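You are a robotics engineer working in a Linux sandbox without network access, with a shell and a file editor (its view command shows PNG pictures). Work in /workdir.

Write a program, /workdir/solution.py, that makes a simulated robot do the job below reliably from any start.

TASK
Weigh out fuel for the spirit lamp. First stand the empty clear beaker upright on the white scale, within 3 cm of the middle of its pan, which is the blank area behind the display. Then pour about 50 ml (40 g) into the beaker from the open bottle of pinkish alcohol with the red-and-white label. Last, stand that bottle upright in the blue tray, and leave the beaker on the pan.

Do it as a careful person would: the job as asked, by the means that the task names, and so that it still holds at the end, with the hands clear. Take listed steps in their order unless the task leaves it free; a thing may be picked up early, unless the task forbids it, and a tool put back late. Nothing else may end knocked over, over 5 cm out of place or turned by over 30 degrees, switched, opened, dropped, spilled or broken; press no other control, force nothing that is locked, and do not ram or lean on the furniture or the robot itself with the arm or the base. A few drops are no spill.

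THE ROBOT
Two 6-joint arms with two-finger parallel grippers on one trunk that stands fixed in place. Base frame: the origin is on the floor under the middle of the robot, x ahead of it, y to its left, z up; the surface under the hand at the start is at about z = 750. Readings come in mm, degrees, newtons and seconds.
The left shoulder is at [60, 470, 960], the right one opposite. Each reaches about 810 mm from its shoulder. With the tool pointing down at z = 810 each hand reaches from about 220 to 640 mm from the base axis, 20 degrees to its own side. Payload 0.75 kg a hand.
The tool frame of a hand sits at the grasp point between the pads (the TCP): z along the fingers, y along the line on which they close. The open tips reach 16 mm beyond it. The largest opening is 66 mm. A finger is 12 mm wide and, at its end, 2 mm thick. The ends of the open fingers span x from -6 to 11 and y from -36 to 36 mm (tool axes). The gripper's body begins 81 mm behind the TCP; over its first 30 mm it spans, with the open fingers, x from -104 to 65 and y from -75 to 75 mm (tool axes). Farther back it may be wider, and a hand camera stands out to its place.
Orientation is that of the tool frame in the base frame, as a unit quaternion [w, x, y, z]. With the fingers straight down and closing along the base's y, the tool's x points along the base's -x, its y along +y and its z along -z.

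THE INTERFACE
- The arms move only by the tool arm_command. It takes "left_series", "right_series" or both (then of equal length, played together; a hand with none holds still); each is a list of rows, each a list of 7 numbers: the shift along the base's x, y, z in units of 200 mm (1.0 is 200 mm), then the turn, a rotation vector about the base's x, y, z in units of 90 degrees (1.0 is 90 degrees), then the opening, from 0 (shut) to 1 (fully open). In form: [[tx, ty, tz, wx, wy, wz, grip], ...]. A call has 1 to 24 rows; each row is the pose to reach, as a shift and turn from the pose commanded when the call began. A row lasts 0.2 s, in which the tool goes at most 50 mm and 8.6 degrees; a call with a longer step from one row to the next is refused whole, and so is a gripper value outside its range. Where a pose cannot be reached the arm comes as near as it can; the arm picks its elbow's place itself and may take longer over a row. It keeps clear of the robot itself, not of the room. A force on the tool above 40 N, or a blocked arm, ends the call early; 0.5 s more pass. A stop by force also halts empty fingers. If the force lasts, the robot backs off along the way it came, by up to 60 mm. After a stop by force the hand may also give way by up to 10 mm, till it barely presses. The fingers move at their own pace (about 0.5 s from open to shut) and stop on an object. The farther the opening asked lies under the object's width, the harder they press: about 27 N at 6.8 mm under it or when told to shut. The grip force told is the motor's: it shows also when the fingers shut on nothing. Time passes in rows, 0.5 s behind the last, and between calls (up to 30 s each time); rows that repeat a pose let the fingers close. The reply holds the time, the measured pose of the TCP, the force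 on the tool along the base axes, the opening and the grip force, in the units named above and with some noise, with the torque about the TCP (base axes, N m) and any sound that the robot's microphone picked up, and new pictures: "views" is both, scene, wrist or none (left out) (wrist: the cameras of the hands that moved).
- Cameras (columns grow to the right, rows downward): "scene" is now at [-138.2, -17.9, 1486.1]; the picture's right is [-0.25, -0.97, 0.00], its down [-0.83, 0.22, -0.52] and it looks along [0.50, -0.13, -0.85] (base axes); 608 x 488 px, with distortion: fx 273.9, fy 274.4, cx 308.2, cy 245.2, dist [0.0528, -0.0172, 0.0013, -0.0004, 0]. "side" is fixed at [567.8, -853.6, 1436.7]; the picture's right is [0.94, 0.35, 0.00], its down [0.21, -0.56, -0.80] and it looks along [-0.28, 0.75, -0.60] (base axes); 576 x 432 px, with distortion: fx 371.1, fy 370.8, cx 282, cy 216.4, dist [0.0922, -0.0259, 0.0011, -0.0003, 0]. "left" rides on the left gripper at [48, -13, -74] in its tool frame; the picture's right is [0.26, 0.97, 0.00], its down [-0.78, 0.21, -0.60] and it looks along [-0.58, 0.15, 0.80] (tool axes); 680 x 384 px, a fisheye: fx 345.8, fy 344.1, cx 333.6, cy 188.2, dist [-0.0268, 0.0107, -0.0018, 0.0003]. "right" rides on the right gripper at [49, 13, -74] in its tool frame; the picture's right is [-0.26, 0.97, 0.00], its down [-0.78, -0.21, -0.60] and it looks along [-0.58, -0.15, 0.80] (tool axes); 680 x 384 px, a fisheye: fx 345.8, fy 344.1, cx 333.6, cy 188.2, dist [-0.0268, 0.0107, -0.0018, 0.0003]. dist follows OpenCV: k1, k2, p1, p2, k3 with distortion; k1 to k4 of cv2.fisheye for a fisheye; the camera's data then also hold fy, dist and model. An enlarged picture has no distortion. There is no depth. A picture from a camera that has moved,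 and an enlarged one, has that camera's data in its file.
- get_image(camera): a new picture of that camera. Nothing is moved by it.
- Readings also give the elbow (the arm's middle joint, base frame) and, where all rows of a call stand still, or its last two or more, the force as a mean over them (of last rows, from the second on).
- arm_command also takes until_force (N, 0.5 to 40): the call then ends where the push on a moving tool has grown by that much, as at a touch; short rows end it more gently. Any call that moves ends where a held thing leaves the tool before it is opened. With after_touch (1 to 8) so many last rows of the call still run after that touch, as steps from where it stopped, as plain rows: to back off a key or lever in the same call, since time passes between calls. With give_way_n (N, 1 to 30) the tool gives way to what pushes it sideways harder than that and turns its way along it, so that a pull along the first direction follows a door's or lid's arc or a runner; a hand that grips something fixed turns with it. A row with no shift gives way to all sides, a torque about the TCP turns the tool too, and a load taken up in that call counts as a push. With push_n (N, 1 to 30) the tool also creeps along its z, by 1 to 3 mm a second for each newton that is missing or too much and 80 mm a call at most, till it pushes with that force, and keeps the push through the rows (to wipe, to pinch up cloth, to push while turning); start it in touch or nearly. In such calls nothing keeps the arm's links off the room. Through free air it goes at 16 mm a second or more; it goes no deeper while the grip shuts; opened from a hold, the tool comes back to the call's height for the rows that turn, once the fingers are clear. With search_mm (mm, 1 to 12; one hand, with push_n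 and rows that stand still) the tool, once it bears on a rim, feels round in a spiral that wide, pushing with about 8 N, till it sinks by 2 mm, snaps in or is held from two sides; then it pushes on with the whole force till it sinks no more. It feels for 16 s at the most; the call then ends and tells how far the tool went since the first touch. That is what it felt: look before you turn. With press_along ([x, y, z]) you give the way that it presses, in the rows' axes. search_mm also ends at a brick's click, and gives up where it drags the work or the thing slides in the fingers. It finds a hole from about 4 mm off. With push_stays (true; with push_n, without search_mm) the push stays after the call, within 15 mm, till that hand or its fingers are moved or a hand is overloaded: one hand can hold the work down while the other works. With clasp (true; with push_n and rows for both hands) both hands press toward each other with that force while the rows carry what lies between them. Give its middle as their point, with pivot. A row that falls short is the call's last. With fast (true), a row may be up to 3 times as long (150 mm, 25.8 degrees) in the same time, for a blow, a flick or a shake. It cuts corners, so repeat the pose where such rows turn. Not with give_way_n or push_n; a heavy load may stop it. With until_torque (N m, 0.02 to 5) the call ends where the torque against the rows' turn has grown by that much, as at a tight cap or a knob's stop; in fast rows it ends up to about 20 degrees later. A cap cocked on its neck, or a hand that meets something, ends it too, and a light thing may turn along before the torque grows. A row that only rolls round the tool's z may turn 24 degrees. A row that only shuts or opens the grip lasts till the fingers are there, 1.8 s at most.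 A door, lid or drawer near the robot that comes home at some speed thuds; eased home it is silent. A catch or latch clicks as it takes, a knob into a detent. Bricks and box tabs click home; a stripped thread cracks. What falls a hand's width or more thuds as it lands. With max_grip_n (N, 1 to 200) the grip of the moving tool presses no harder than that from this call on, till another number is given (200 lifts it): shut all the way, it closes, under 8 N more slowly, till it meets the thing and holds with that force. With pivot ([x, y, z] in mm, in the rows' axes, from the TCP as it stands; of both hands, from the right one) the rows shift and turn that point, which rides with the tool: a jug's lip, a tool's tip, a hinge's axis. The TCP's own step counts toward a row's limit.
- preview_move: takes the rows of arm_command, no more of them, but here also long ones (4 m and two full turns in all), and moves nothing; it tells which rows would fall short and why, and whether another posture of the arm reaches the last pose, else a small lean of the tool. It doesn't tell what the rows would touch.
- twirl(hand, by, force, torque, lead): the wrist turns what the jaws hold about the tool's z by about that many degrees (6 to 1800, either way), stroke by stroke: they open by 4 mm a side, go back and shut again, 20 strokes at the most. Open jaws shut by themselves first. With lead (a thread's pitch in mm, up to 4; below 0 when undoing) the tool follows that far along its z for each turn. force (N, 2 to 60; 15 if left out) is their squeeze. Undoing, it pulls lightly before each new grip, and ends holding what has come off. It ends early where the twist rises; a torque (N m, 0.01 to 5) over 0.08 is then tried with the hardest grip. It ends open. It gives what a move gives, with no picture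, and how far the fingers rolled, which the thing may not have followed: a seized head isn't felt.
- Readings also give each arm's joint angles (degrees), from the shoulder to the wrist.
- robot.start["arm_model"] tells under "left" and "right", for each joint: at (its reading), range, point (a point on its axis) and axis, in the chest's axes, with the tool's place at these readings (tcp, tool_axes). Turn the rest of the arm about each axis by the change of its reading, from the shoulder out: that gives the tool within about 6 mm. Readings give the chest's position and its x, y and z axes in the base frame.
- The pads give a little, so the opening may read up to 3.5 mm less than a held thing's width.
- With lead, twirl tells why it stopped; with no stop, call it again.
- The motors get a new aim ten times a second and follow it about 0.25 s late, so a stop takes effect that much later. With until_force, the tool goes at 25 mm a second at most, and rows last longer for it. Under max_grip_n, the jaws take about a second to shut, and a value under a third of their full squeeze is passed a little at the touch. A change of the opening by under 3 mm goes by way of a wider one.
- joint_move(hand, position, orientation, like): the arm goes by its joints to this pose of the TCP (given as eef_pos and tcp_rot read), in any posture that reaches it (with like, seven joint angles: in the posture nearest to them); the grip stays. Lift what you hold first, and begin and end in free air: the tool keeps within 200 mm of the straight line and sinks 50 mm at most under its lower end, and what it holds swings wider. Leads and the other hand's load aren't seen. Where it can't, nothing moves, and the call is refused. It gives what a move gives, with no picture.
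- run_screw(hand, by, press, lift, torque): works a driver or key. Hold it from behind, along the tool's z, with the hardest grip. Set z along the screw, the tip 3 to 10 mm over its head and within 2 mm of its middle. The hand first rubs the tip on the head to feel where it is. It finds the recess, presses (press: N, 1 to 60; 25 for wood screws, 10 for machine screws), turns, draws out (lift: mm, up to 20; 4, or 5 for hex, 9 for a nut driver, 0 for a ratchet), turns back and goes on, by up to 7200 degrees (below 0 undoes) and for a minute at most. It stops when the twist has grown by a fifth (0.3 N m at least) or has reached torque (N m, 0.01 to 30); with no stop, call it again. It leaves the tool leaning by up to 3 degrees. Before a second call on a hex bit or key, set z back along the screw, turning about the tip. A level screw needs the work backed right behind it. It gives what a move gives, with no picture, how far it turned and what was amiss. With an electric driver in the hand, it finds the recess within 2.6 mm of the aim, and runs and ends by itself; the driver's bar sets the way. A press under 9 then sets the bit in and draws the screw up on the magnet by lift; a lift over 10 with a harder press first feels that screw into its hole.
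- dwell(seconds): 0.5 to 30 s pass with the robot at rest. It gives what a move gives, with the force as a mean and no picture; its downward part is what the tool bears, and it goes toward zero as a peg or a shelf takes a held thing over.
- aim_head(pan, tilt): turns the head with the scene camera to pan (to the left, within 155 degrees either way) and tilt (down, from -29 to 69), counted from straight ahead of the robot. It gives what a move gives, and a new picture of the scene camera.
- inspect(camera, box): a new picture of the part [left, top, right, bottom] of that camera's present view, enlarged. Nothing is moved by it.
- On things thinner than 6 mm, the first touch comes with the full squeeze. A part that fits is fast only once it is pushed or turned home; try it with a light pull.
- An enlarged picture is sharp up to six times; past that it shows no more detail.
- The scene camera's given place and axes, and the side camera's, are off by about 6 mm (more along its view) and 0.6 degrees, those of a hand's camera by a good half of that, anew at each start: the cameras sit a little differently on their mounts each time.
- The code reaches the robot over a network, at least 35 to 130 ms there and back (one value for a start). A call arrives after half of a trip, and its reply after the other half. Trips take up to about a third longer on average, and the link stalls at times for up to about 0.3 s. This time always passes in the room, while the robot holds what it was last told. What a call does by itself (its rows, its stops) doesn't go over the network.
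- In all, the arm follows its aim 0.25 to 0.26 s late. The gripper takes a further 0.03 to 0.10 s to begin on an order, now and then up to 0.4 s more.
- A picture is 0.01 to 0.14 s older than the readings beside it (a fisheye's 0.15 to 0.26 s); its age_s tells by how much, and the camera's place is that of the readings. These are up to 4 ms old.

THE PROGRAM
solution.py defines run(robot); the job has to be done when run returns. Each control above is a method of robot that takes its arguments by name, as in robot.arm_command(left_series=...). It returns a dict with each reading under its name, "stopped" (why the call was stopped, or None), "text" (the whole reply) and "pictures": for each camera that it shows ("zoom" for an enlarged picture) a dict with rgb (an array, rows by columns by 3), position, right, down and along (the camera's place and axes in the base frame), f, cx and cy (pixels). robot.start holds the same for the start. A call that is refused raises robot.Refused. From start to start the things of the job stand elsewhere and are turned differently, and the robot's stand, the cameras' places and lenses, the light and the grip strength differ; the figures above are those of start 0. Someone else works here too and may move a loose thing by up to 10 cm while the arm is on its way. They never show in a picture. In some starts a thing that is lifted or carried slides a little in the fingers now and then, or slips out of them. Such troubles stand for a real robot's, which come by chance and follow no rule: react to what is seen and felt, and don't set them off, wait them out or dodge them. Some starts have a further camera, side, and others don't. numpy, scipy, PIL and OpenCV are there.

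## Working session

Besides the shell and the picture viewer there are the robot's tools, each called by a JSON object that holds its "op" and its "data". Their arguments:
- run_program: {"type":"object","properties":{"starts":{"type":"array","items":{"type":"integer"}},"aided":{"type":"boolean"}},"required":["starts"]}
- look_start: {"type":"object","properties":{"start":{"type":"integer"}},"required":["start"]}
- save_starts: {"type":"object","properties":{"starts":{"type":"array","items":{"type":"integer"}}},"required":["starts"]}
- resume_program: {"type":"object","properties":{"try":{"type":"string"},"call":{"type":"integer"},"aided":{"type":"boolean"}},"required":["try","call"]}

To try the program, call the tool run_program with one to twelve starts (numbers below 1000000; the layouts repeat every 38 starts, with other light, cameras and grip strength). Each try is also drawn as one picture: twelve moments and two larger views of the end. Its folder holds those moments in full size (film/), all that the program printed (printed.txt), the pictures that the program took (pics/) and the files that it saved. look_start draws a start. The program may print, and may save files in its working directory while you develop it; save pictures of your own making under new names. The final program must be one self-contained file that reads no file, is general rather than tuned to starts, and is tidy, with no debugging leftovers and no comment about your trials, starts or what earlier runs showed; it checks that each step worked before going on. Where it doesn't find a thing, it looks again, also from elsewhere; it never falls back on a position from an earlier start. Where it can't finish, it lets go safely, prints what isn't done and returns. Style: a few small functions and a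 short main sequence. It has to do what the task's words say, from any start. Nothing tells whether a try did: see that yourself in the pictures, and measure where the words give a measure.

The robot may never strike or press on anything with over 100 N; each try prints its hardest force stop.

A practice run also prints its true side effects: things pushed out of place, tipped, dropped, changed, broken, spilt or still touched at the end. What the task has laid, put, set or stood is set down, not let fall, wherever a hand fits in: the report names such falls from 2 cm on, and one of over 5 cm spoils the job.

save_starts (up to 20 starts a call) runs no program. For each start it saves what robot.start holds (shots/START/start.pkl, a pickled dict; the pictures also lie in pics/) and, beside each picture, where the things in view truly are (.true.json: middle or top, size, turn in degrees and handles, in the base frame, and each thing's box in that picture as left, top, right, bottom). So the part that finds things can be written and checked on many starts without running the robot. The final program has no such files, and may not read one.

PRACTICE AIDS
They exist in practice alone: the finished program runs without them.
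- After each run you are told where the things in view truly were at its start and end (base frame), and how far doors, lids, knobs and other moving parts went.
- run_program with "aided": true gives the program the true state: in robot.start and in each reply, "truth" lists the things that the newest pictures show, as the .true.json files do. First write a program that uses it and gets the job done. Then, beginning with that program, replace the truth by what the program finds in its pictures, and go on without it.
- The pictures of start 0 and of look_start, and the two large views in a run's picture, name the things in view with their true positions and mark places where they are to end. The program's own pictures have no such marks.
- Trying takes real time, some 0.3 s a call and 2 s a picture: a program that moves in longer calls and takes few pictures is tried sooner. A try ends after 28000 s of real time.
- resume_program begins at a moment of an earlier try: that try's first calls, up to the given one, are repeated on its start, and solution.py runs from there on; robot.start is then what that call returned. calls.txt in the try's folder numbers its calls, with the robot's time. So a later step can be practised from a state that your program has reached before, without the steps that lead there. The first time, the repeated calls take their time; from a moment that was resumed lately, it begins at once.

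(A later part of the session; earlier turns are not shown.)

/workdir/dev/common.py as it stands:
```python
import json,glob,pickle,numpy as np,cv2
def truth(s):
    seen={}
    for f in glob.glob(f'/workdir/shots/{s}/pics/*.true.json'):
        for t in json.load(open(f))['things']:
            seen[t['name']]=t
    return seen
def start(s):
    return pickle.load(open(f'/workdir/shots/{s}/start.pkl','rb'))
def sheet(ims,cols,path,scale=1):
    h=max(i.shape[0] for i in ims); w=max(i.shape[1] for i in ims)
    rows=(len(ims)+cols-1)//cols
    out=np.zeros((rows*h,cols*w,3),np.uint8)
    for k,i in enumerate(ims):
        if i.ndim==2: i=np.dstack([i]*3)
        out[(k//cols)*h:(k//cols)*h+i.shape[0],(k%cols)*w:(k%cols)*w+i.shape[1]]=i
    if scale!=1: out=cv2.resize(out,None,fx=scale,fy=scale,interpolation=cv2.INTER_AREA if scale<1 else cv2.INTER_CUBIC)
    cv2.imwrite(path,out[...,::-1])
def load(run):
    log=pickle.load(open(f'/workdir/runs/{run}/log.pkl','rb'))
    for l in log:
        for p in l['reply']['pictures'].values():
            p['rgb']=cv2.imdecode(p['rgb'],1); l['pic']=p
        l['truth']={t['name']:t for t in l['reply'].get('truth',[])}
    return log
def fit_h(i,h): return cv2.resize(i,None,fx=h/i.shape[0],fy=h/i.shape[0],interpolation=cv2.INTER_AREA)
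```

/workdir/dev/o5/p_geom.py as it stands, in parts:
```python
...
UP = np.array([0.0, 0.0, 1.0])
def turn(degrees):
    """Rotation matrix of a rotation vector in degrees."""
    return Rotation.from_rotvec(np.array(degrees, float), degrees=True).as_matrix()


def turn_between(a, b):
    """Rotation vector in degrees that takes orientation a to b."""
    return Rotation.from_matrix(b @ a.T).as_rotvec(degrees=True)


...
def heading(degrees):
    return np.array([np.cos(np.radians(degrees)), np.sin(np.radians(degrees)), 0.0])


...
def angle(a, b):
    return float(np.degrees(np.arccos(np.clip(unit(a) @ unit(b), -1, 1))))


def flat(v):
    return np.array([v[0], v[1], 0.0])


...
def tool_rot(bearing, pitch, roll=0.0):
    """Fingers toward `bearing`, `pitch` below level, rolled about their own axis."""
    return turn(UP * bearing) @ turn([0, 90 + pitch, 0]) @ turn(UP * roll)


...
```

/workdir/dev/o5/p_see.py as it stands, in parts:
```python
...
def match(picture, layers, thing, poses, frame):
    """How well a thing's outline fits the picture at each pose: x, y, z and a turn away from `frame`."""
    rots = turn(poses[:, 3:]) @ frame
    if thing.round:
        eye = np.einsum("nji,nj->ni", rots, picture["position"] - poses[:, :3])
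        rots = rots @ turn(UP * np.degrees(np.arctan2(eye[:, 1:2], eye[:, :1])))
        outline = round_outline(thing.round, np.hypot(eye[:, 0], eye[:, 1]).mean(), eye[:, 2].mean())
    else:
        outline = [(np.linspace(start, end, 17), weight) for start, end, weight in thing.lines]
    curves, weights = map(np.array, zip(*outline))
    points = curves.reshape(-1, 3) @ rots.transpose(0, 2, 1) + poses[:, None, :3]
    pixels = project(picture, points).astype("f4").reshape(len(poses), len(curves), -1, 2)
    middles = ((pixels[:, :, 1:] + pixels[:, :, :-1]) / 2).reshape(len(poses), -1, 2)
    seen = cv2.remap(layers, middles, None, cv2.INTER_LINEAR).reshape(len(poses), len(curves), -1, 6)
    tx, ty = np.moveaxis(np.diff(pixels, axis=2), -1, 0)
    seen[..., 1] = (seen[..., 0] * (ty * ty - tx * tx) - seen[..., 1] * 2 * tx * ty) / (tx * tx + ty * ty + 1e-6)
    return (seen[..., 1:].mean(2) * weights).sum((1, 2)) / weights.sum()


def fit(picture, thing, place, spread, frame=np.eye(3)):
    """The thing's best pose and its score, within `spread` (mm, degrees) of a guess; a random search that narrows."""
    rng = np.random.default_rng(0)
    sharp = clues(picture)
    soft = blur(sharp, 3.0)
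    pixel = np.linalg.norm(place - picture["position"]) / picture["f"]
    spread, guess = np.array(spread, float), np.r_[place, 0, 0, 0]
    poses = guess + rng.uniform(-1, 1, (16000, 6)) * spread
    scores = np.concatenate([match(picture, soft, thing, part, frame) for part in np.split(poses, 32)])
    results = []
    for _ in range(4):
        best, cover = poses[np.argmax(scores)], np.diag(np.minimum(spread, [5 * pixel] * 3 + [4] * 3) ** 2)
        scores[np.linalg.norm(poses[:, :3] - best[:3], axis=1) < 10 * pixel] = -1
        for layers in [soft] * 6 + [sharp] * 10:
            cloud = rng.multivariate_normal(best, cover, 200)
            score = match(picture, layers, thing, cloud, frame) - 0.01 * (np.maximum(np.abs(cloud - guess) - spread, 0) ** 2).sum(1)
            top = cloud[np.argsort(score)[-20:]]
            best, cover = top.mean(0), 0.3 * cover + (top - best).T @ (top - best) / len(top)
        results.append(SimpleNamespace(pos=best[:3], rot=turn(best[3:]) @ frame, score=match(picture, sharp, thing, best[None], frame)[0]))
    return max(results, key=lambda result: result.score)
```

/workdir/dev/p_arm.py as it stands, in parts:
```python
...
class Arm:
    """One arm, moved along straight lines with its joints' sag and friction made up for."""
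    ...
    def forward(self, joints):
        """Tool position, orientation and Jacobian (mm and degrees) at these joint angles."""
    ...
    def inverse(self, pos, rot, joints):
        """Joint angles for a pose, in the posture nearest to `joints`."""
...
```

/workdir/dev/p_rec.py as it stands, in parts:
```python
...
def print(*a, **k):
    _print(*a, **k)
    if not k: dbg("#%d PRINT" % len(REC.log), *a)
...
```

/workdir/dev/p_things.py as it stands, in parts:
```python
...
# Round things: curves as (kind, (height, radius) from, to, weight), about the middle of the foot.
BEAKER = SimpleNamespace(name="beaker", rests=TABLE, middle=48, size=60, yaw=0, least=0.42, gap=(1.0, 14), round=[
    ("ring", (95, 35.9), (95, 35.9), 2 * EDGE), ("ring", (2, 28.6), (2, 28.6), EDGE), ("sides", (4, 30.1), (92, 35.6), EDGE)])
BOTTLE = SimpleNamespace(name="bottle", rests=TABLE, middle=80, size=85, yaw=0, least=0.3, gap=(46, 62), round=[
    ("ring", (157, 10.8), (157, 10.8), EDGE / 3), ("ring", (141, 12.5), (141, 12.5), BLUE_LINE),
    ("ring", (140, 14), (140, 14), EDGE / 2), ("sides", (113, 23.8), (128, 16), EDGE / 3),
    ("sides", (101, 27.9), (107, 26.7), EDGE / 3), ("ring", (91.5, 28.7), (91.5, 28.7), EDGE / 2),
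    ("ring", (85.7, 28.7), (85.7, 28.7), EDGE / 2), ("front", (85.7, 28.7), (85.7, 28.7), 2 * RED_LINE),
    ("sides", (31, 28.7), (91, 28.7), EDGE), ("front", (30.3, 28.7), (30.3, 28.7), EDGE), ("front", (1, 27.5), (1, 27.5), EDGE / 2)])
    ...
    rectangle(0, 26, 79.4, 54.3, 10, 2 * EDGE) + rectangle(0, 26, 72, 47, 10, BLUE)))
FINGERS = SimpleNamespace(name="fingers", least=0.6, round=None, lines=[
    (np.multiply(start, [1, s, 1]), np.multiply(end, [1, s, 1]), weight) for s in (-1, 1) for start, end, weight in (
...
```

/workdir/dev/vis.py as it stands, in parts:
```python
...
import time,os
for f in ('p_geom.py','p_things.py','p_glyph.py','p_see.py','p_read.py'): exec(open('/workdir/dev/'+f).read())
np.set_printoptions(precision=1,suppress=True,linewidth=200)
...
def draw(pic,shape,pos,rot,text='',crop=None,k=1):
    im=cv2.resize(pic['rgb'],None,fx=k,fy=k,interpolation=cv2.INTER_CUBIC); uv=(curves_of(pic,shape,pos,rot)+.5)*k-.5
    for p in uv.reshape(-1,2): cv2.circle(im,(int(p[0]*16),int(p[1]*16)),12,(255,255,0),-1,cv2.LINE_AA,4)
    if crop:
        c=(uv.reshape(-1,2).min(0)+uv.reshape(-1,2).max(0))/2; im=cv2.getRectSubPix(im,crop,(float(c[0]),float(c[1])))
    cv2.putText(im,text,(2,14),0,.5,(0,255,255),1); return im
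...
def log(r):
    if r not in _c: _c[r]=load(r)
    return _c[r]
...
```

View /workdir/pics/a.png

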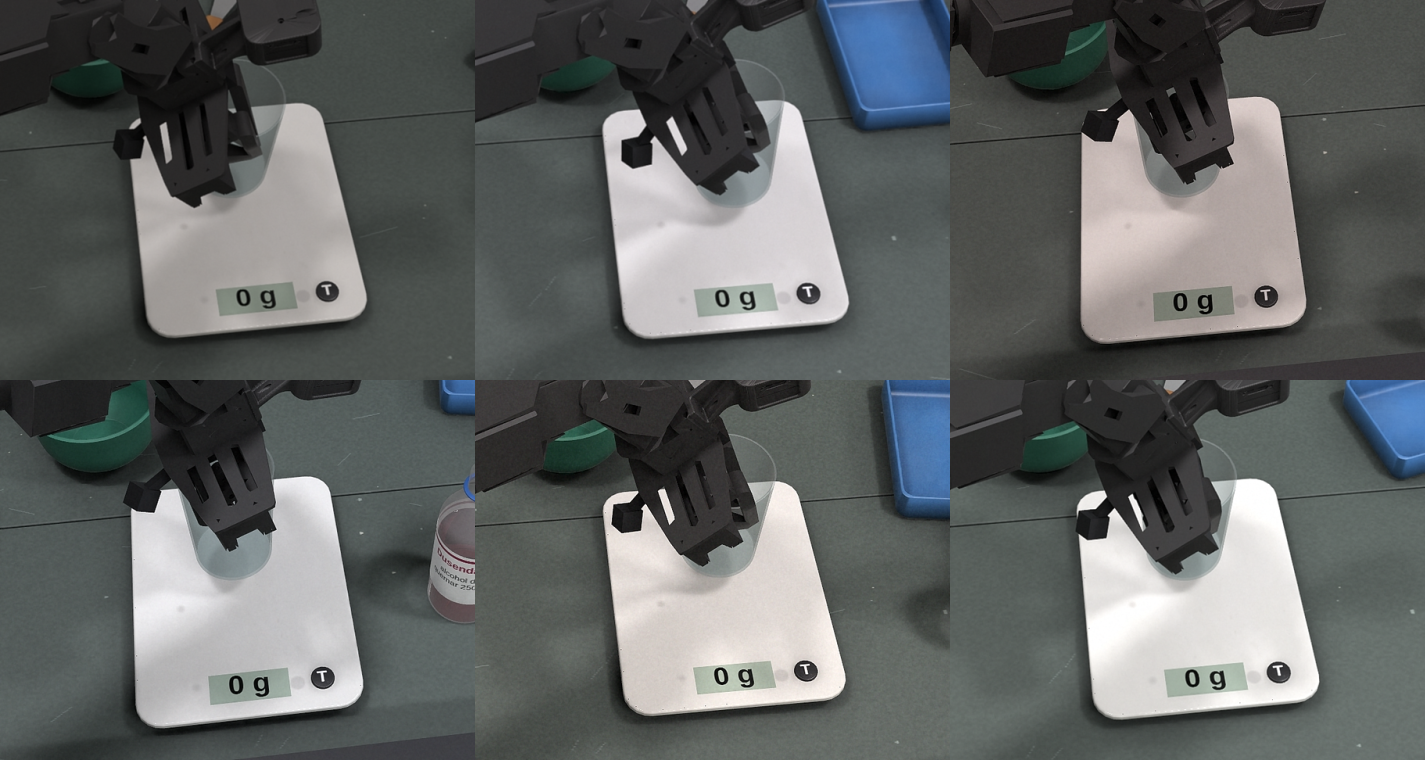

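```bash
cd /workdir/dev; python3 - <<'E'
s=open('p_see.py').read()
s=s.replace('''    rots = turn(poses[:, 3:]) @ frame
    if thing.round:
        eye = np.einsum("nji,nj->ni", rots, picture["position"] - poses[:, :3])''','''    rots = turn(poses[:, 3:]) @ frame
    origins = poses[:, :3] - thing.middle * rots[:, :, 2]
    if thing.round:
        eye = np.einsum("nji,nj->ni", rots, picture["position"] - origins)''')
s=s.replace("+ poses[:, None, :3]","+ origins[:, None]")
s=s.replace("at each pose: x, y, z and a turn away from `frame`","at each pose: the place of its `middle` and a turn away from `frame`")
s=s.replace("np.r_[place, 0, 0, 0]","np.r_[place + thing.middle * frame[:, 2], 0, 0, 0]")
s=s.replace('''        results.append(SimpleNamespace(pos=best[:3], rot=turn(best[3:]) @ frame, score=match(picture, sharp, thing, best[None], frame)[0]))
''','''        rot, score = turn(best[3:]) @ frame, match(picture, sharp, thing, best[None], frame)[0]
        results.append(SimpleNamespace(pos=best[:3] - thing.middle * rot[:, 2], rot=rot, score=score))
''')
open('p_see.py','w').write(s)
s=open('p_things.py').read()
s=s.replace('middle=48, size=60','middle=75, size=70').replace('name="fingers", least','name="fingers", middle=0, least')
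open('p_things.py','w').write(s)
E
cat > t9.py <<'E'
from vis import *
from scipy.spatial.transform import Rotation
def pose(rep,side='left'):
    w,x,y,z=rep[side+'_tcp_rot']; return np.array(rep[side+'_eef_pos']),Rotation.from_quat([x,y,z,w]).as_matrix()
C=[]
for s in (1,2,4,6,7,9,11,12):
    for l in log('011_start%d'%s):
        if 'left_eef_pos' in l['reply']: P,R=pose(l['reply'])
        if 'fit' in l and l['call']=='get_image' and l['fit']['thing']=='beaker' and 'check_hold' in l['tag']:
            f=l['fit']
            if prev['tag'].endswith('set_grip'): hp,hr=(f['place']-P)@R,R.T@f['frame']
            C.append(dict(s=s,n=l['n'],pic=dict(l['pic'],position=f['position']),P=P,R=R,hp=hp,hr=hr,tilt=l['truth'].get('water beaker',{}).get('tilt'),gap=gap))
        if 'left_finger_gap' in l['reply']: gap=l['reply']['left_finger_gap']
        prev=l
pickle.dump(C,open('/tmp/held.pkl','wb'))
E
python3 t9.py; cat > t10.py <<'E'
from vis import *
C=pickle.load(open('/tmp/held.pkl','rb'))
ims=[]
for c in C:
    P,R=c['P'],c['R']; f=fit(c['pic'],BEAKER,P+R@c['hp'],[8,8,8,14,14,14],R@c['hr'])
    d=turn_between(c['hr'],R.T@f.rot); 
    print(c['s'],c['n'],'pitch %.0f gap %.1f'%(90-angle(R[:,2],-UP),c['gap']),'%.2f'%f.score,'tilt %.0f true %s'%(angle(f.rot[:,2],UP),c['tilt']),'turn(tool)',np.degrees(np.cross(c['hr'][:,2],R.T@f.rot[:,2])).round(),'rim',((f.pos+84*f.rot[:,2]-P)@R).round())
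    ims.append(draw(c['pic'],BEAKER,f.pos,f.rot,'%d %d %.2f'%(c['s'],c['n'],f.score))[:300,280:])
sheet(ims[1::2][:16],4,'/workdir/pics/a.png',.85)
E
python3 t10.py
```

```text
1 18 pitch 54 gap 5.9 0.23 tilt 16 true 2 turn(tool) [ 2. 16. -0.] rim [ 6. 44.  0.]
1 20 pitch 55 gap 5.6 0.27 tilt 17 true 3 turn(tool) [ 2. 16. -0.] rim [-3. 37.  9.]
1 23 pitch 55 gap 5.6 0.19 tilt 15 true 7 turn(tool) [ 3. 14. -1.] rim [-1. 36.  4.]
1 57 pitch 54 gap 6.2 0.42 tilt 5 true 1 turn(tool) [-1. -1.  0.] rim [ 4. 31. -3.]
1 59 pitch 55 gap 6.2 0.40 tilt 4 true 2 turn(tool) [-1. -0.  1.] rim [ 3. 31. -3.]
1 62 pitch 55 gap 6.2 0.43 tilt 2 true 8 turn(tool) [-1. -0.  1.] rim [ 2. 31. -3.]
2 18 pitch 53 gap 6.0 0.52 tilt 2 true 3 turn(tool) [-3.  1.  3.] rim [ 4. 31. -0.]
2 20 pitch 54 gap 6.0 0.50 tilt 3 true 2 turn(tool) [-4.  1.  3.] rim [ 4. 31. -0.]
2 23 pitch 53 gap 6.0 0.51 tilt 0 true 4 turn(tool) [-4.  1.  3.] rim [ 4. 31.  0.]
4 36 pitch 73 gap 3.8 0.59 tilt 3 true 2 turn(tool) [-2. -1.  0.] rim [ 0. 33. -2.]
4 38 pitch 73 gap 3.8 0.53 tilt 3 true 2 turn(tool) [-2. -1.  0.] rim [ 1. 33. -2.]
4 41 pitch 76 gap 3.8 0.53 tilt 0 true 3 turn(tool) [-2. -2.  0.] rim [-0. 33. -2.]
6 20 pitch 75 gap 3.6 0.53 tilt 4 true 2 turn(tool) [-2. -1.  0.] rim [ 1. 32. -2.]
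6 22 pitch 75 gap 3.6 0.48 tilt 4 true 3 turn(tool) [-2. -0.  0.] rim [-0. 33. -2.]
6 25 pitch 77 gap 3.6 0.49 tilt 0 true 2 turn(tool) [-2. -1.  0.] rim [ 0. 32. -2.]
7 18 pitch 51 gap 7.3 0.32 tilt 4 true 3 turn(tool) [-2. -0.  1.] rim [ 4. 30. -6.]
7 20 pitch 52 gap 6.2 0.31 tilt 5 true 5 turn(tool) [-2. -3.  1.] rim [ 3. 32. -4.]
9 20 pitch 52 gap 7.8 0.38 tilt 6 true 6 turn(tool) [0. 6. 0.] rim [-4. 36.  3.]
9 22 pitch 52 gap 4.4 0.31 tilt 17 true 17 turn(tool) [ -0. -17.  -1.] rim [ 2. 33. -3.]
9 26 pitch 46 gap 4.4 0.50 tilt 23 true 24 turn(tool) [ -1. -18.  -1.] rim [ 2. 33. -4.]
9 61 pitch 52 gap 6.7 0.44 tilt 1 true 4 turn(tool) [-3. -1.  2.] rim [ 4. 31. -3.]
9 64 pitch 52 gap 6.5 0.42 tilt 1 true 4 turn(tool) [-3. -1.  2.] rim [ 3. 31. -4.]
9 68 pitch 52 gap 6.5 0.44 tilt 0 true 3 turn(tool) [-3. -1.  2.] rim [ 4. 31. -4.]
11 36 pitch 51 gap 7.6 0.35 tilt 12 true 8 turn(tool) [ 5.  9. -3.] rim [-2. 40. 13.]
11 38 pitch 52 gap 5.5 0.43 tilt 12 true 13 turn(tool) [ -3. -12.   2.] rim [-1. 31. -9.]
11 41 pitch 40 gap 5.5 0.38 tilt 27 true 27 turn(tool) [ -4. -13.   2.] rim [-0. 31. -9.]
11 44 pitch 40 gap 5.5 0.37 tilt 27 true 28 turn(tool) [ -4. -13.   2.] rim [ 0. 31. -9.]
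11 47 pitch 40 gap 5.5 0.36 tilt 27 true 28 turn(tool) [ -4. -13.   2.] rim [-0. 31. -9.]
12 20 pitch 61 gap 5.0 0.44 tilt 6 true 6 turn(tool) [-5. -2.  3.] rim [ 1. 31. -5.]
12 22 pitch 61 gap 5.0 0.39 tilt 6 true 6 turn(tool) [-5. -2.  3.] rim [ 1. 31. -5.]
12 25 pitch 60 gap 5.0 0.43 tilt 5 true 5 turn(tool) [-5. -2.  3.] rim [ 0. 32. -5.]
```

View /workdir/pics/a.png

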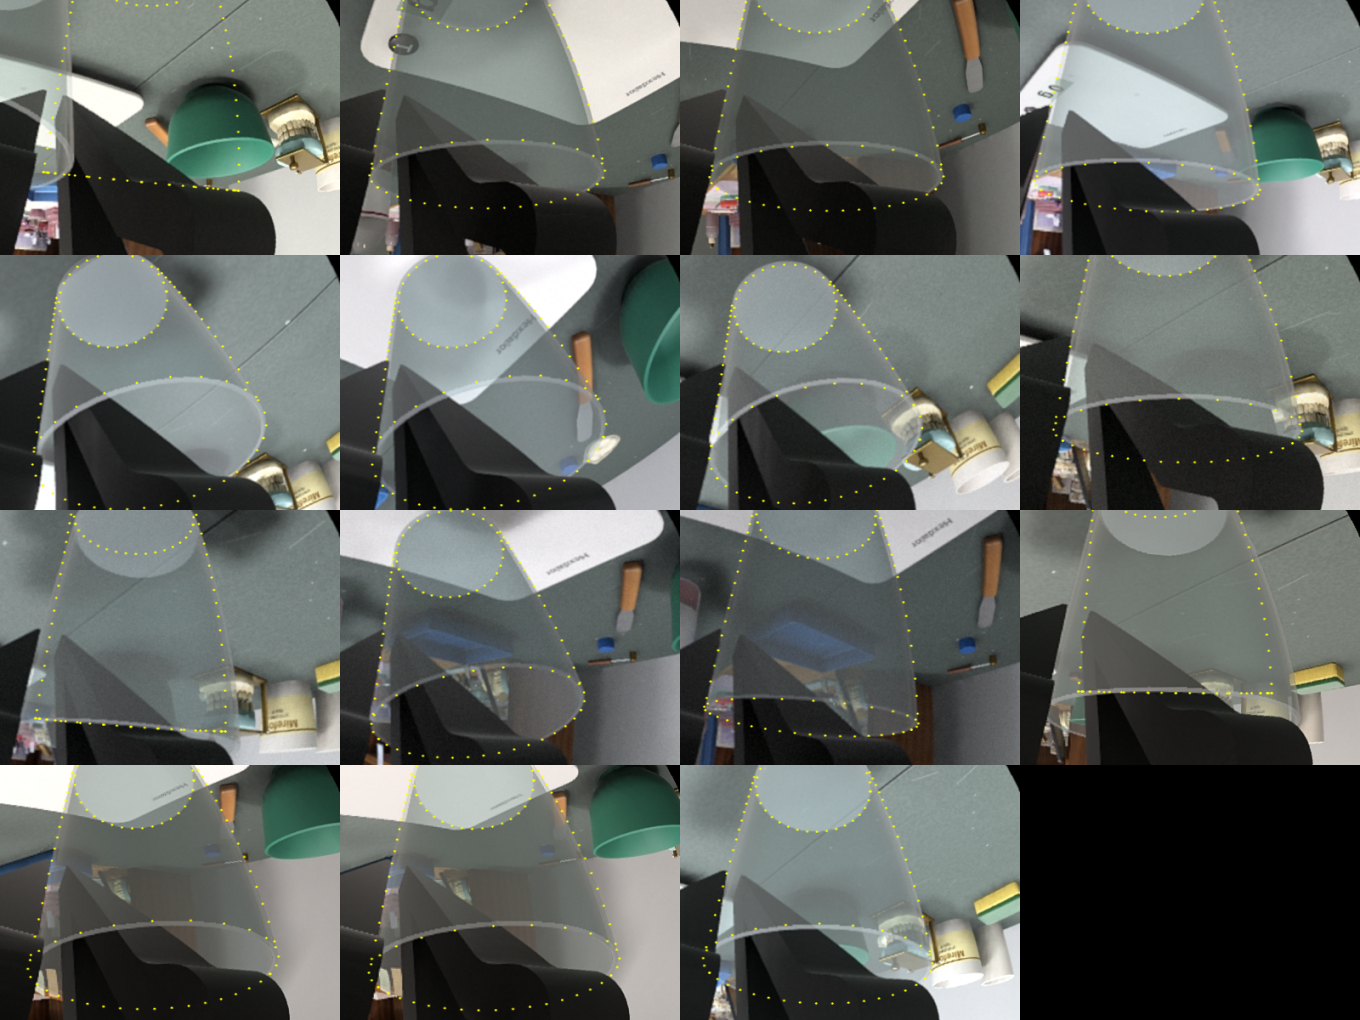

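```bash
cd /workdir/dev; cat > t9.py <<'E'
from vis import *
from scipy.spatial.transform import Rotation
def pose(rep,side='right'):
    w,x,y,z=rep[side+'_tcp_rot']; return np.array(rep[side+'_eef_pos']),Rotation.from_quat([x,y,z,w]).as_matrix()
for s in (1,2,4,6,9,12):
    out=[]
    for l in log('011_start%d'%s):
        if 'right_eef_pos' in l['reply']: P,R=pose(l['reply'])
        if 'fit' in l and l['call']=='get_image' and l['fit']['thing']=='bottle' and 'check_hold' in l['tag']:
            f=l['fit']; out.append('%s/%.0f/%.2f'%(((f['pos']+75*f['rot'][:,2]-P)@R).round().astype(int).tolist(),angle(R.T@f['rot'][:,2],np.array([-1.,0,0])),f['score']))
    print(s,*[o.replace(' ','') for o in out])
    print('   grams',[l['grams'] for l in log('011_start%d'%s) if 'grams' in l and 'pour' in l['tag']][-24:])
E
python3 t9.py; for s in 1 4 11; do grep -B4 -m1 MOVED ../runs/011_start$s/trace.txt | cut -c1-130 | sed -e 's/pick_beaker/pk/;s/\.0,/,/g'; done; cat ../shots/*/pics/000_scene.true.json | python3 -c "
import sys,re
t=sys.stdin.read()
print(sorted(set(re.sub(r'\s','',m) for m in re.findall(r'kitchen scale pan\",\s*\"top\":\s*(\[[^\]]*\])',t))))"
```

```text
1 [-1,0,-1]/25/0.43 [-2,0,-1]/25/0.44 [-1,0,-1]/25/0.44 [-2,-1,-1]/25/0.44 [-2,-1,-1]/25/0.43 [-2,0,-1]/25/0.44 [-1,0,-1]/25/0.44
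   grams [30, 30, 30, 30, 30, 30, 30, 30, 30, 30, 30, 34, 38, 42, 46, 50, 55, 60, 63, 65, 67, 69, 68, 68]
2 [1,0,-2]/25/0.45 [5,0,-4]/27/0.38 [4,0,-4]/27/0.42 [5,0,-5]/27/0.38 [-5,-6,4]/27/0.31 [-5,-7,4]/26/0.30 [6,0,-4]/27/0.42 [5,-1,-5]/27/0.44
   grams [30, 30, 30, 30, 30, 30, 30, 30, 30, 30, 30, 33, 37, 40, 44, 48, 53, 58, 62, 64, 67, 69, 69, 69]
4 [2,0,-1]/24/0.35 [2,0,-1]/24/0.37 [2,0,-2]/24/0.42 [2,0,-1]/24/0.41 [3,0,-1]/25/0.41 [2,0,-1]/24/0.44 [2,0,-1]/24/0.44
   grams [30, 30, 30, 30, 30, 30, 30, 30, 30, 30, 33, 37, 41, 45, 50, 55, 59, 62, 64, 67, 68, 70, 69, 69]
6 [2,0,-2]/24/0.36 [2,0,-2]/24/0.36 [2,-1,-2]/24/0.38 [3,-1,-2]/24/0.39 [3,-1,-2]/24/0.41 [2,0,-2]/25/0.42 [2,-1,-2]/25/0.42
   grams [30, 30, 30, 30, 30, 30, 30, 30, 30, 30, 30, 33, 37, 42, 46, 49, 53, 58, 61, 64, 66, 69, 69, 69]
9 [1,-1,-3]/25/0.42 [1,-1,-3]/25/0.43 [1,-1,-2]/25/0.47 [7,-1,-4]/20/0.49 [7,-1,-3]/20/0.48 [7,-1,-3]/20/0.49 [5,-1,-3]/20/0.52 [6,-1,-3]/20/0.50
   grams [30, 30, 30, 30, 30, 30, 30, 30, 33, 37, 41, 45, 50, 55, 59, 62, 64, 66, 67, 68, 69, 71, 71, 71]
12 [0,-1,-1]/25/0.43 [0,-1,-1]/25/0.40 [-1,-1,-1]/25/0.46 [0,-1,-1]/25/0.45 [0,-2,-1]/25/0.45 [0,-1,-1]/25/0.46 [0,-2,-1]/25/0.47 [-1,-1,-1]/25/0.47
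   grams [30, 30, 30, 30, 30, 30, 30, 30, 30, 33, 37, 42, 47, 51, 55, 59, 61, 63, 65, 67, 68, 70, 70, 70]
     #9 fit take_stock/beaker_on_pan/locate/spot beaker 0.77 [418.3 106.3 746.6] tilt 0.0 err [16.3 10.3 -3.9]
#10 18.0 [pk/move] l [397.1, 137.7, 999.9] off [-0.8 -0.8 -0.1] gap 66.1 Fz -5.9 TRUE [402, 96, 798.0] tilt 0 foot 75
#11 19.5 [pk/move] l [397.3, 138.7, 907.2] off [-0.6  0.2  2.5] gap 66.1 Fz 5.6 TRUE [402, 96, 798.0] tilt 0 foot 750
     #12 fit pk/look beaker 0.76 [395.5  95.5 753.1] tilt 4.2 err [-3.4  1.1  2.5]
     #13 MOVED pk/move water beaker [402, 96, 798.0] [348, 107, 798.0] tilt 0
     #11 fit take_stock/beaker_on_pan/locate/spot beaker 0.70 [318.5 177.7 749.4] tilt 0.0 err [ 7.5 -0.3 -1.1]
#12 20.4 [pk/move] l [299.5, 209.7, 1000.8] off [-0.3 -0.3  0.8] gap 66.0 Fz -3.5 TRUE [311, 178, 798.0] tilt 0 foot 
#13 21.8 [pk/move] l [299, 210.8, 903.4] off [-0.8  0.8 -1.3] gap 66.0 Fz 7.2 TRUE [311, 178, 798.0] tilt 0 foot 75
     #14 fit pk/look beaker 0.69 [306.8 170.8 751.4] tilt 2.4 err [-3.4 -5.4  0.9]
     #15 MOVED pk/move water beaker [311, 178, 798.0] [338, 229, 798.0] tilt 0
     #11 fit take_stock/beaker_on_pan/locate/spot beaker 0.86 [427.7 161.4 753.5] tilt 0.0 err [-0.3  0.4  3. ]
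#12 19.3 [pk/move] l [412.8, 193, 998.7] off [ 1.8 -1.1 -1.3] gap 66.0 Fz -4.5 TRUE [428, 161, 798.0] tilt 0 foot 7
#13 20.7 [pk/move] l [411.1, 194.3, 905.9] off [0.1 0.2 1.2] gap 66.0 Fz 5.3 TRUE [428, 161, 798.0] tilt 0 foot 750.0
     #14 fit pk/look beaker 0.78 [429.2 163.5 742.7] tilt 1.0 err [ 1.3  1.6 -7.8]
     #15 MOVED pk/move water beaker [428, 161, 798.0] [480, 232, 798.0] tilt 0
['[336.0,0.0,768.0]', '[339.0,50.0,768.0]', '[368.0,-11.0,768.0]', '[368.0,2.0,768.0]', '[372.0,0.0,768.0]', '[418.0,-104.0,768.0]', '[418.0,-113.0,768.0]', '[418.0,-134.0,768.0]', '[418.0,-138.0,768.0]', '[418.0,-2.0,768.0]', '[418.0,-54.0,768.0]', '[418.0,-8.0,768.0]', '[418.0,-97.0,768.0]', '[418.0,104.0,768.0]', '[418.0,18.0,768.0]', '[468.0,-101.0,768.0]', '[468.0,-43.0,768.0]', '[468.0,-44.0,768.0]', '[468.0,-91.0,768.0]', '[468.0,66.0,768.0]']
```

```bash
cd /workdir/dev; cat > t9.py <<'E'
from vis import *
exec(open('p_arm.py').read())
st=start(0); rb=SimpleNamespace(start=st)
A=Arm(rb,'left'); B=Arm(rb,'right')
m=st['arm_model']['left']; print(np.array(m['range'])[A.used].tolist(), np.array(st['arm_model']['right']['range'])[B.used].tolist())
for arm,sg,az in ((A,1,-52),(B,-1,52)):
  for off in (20,10):
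    for pitch in (80,75,70,65,60):
        row=[]
        j=np.array([-sg*az*1.0 if 0 else 50,10,70,0,95,50.])
        for d in range(560,720,20):
            foot=flat(arm.shoulder)+d*heading(az)+UP*800
            rot=tool_rot(az-sg*off,pitch); pos=foot+UP*84-sg*rot[:,1]*34
            j=arm.inverse(pos,rot,j if d>560 else arm.joints); p,r,_=arm.forward(j)
            row.append('%d:%s'%(d,'%.0f'%j[2] if np.linalg.norm(p-pos)<1 else '-'))
            if d==600: jj=j
        print(arm.side,off,pitch,*row,jj.round())
E
python3 t9.py | sed -n '1,11p;12p;14p'
```

```text
[[-175.0, 175.0], [-104.0, 70.0], [2.0, 178.0], [-175.0, 175.0], [-105.0, 126.0], [-175.0, 175.0]] [[-175.0, 175.0], [-104.0, 70.0], [2.0, 178.0], [-175.0, 175.0], [-105.0, 126.0], [-175.0, 175.0]]
left 20 80 560:69 580:61 600:51 620:39 640:- 660:- 680:- 700:- [ 54.  47.  51.   3.  73. -19.]
left 20 75 560:75 580:68 600:60 620:50 640:36 660:- 680:- 700:- [ 54.  43.  60.   5.  64. -20.]
left 20 70 560:81 580:74 600:67 620:58 640:48 660:33 680:- 700:- [ 53.  39.  67.   8.  55. -22.]
left 20 65 560:86 580:80 600:73 620:65 640:57 660:46 680:29 700:- [ 52.  37.  73.  11.  47. -26.]
left 20 60 560:91 580:85 600:79 620:72 640:64 660:55 680:43 700:23 [ 52.  34.  79.  16.  40. -30.]
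left 10 80 560:67 580:59 600:49 620:35 640:- 660:- 680:- 700:- [55. 48. 49.  1. 73. -8.]
left 10 75 560:74 580:66 600:58 620:47 640:33 660:- 680:- 700:- [55. 44. 58.  2. 64. -8.]
left 10 70 560:80 580:73 600:66 620:57 640:46 660:30 680:- 700:- [54. 40. 66.  3. 55. -9.]
left 10 65 560:85 580:79 600:72 620:64 640:55 660:44 680:26 700:- [ 54.  37.  72.   5.  46. -10.]
left 10 60 560:91 580:85 600:78 620:71 640:63 660:54 680:42 700:20 [ 54.  35.  78.   7.  38. -12.]
right 20 80 560:69 580:61 600:51 620:39 640:- 660:- 680:- 700:- [ 54.  47.  51.   3.  73. -19.]
right 20 70 560:81 580:74 600:67 620:58 640:48 660:33 680:- 700:- [ 53.  39.  67.   8.  55. -22.]
```

```bash
cd /workdir/dev; cat > t9.py <<'E'
from vis import *
ims=[]
for s,ix in ((2,(0,1,4)),(4,(0,)),(6,(0,3))):
    E=[l for l in log('011_start%d'%s) if 'fit' in l and l['call']=='get_image' and l['fit']['thing']=='bottle' and 'check_hold' in l['tag']]
    for i in ix:
        l=E[i]; f=l['fit']; pic=dict(l['pic'],position=f['position'])
        g=fit(pic,BOTTLE,f['place'],[7,7,7,7,7,7],f['frame'])
        print(s,l['n'],'%.2f %.2f'%(f['score'],g.score),g.pos+75*g.rot[:,2]-f['pos']-75*f['rot'][:,2])
        ims.append(draw(pic,BOTTLE,g.pos,g.rot,'%d %d %.2f'%(s,l['n'],g.score))[:,120:580])
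sheet(ims,3,'/workdir/pics/a.png')
E
python3 t9.py
```

```text
2 75 0.45 0.45 [0. 0. 0.]
2 77 0.38 0.38 [-0.  -0.1 -0.1]
2 89 0.31 0.39 [ -1.9 -14.4  -5.7]
4 92 0.35 0.35 [-0.   0.1  0. ]
6 72 0.36 0.36 [-0. -0. -0.]
6 83 0.39 0.39 [ 0. -0. -0.]
```

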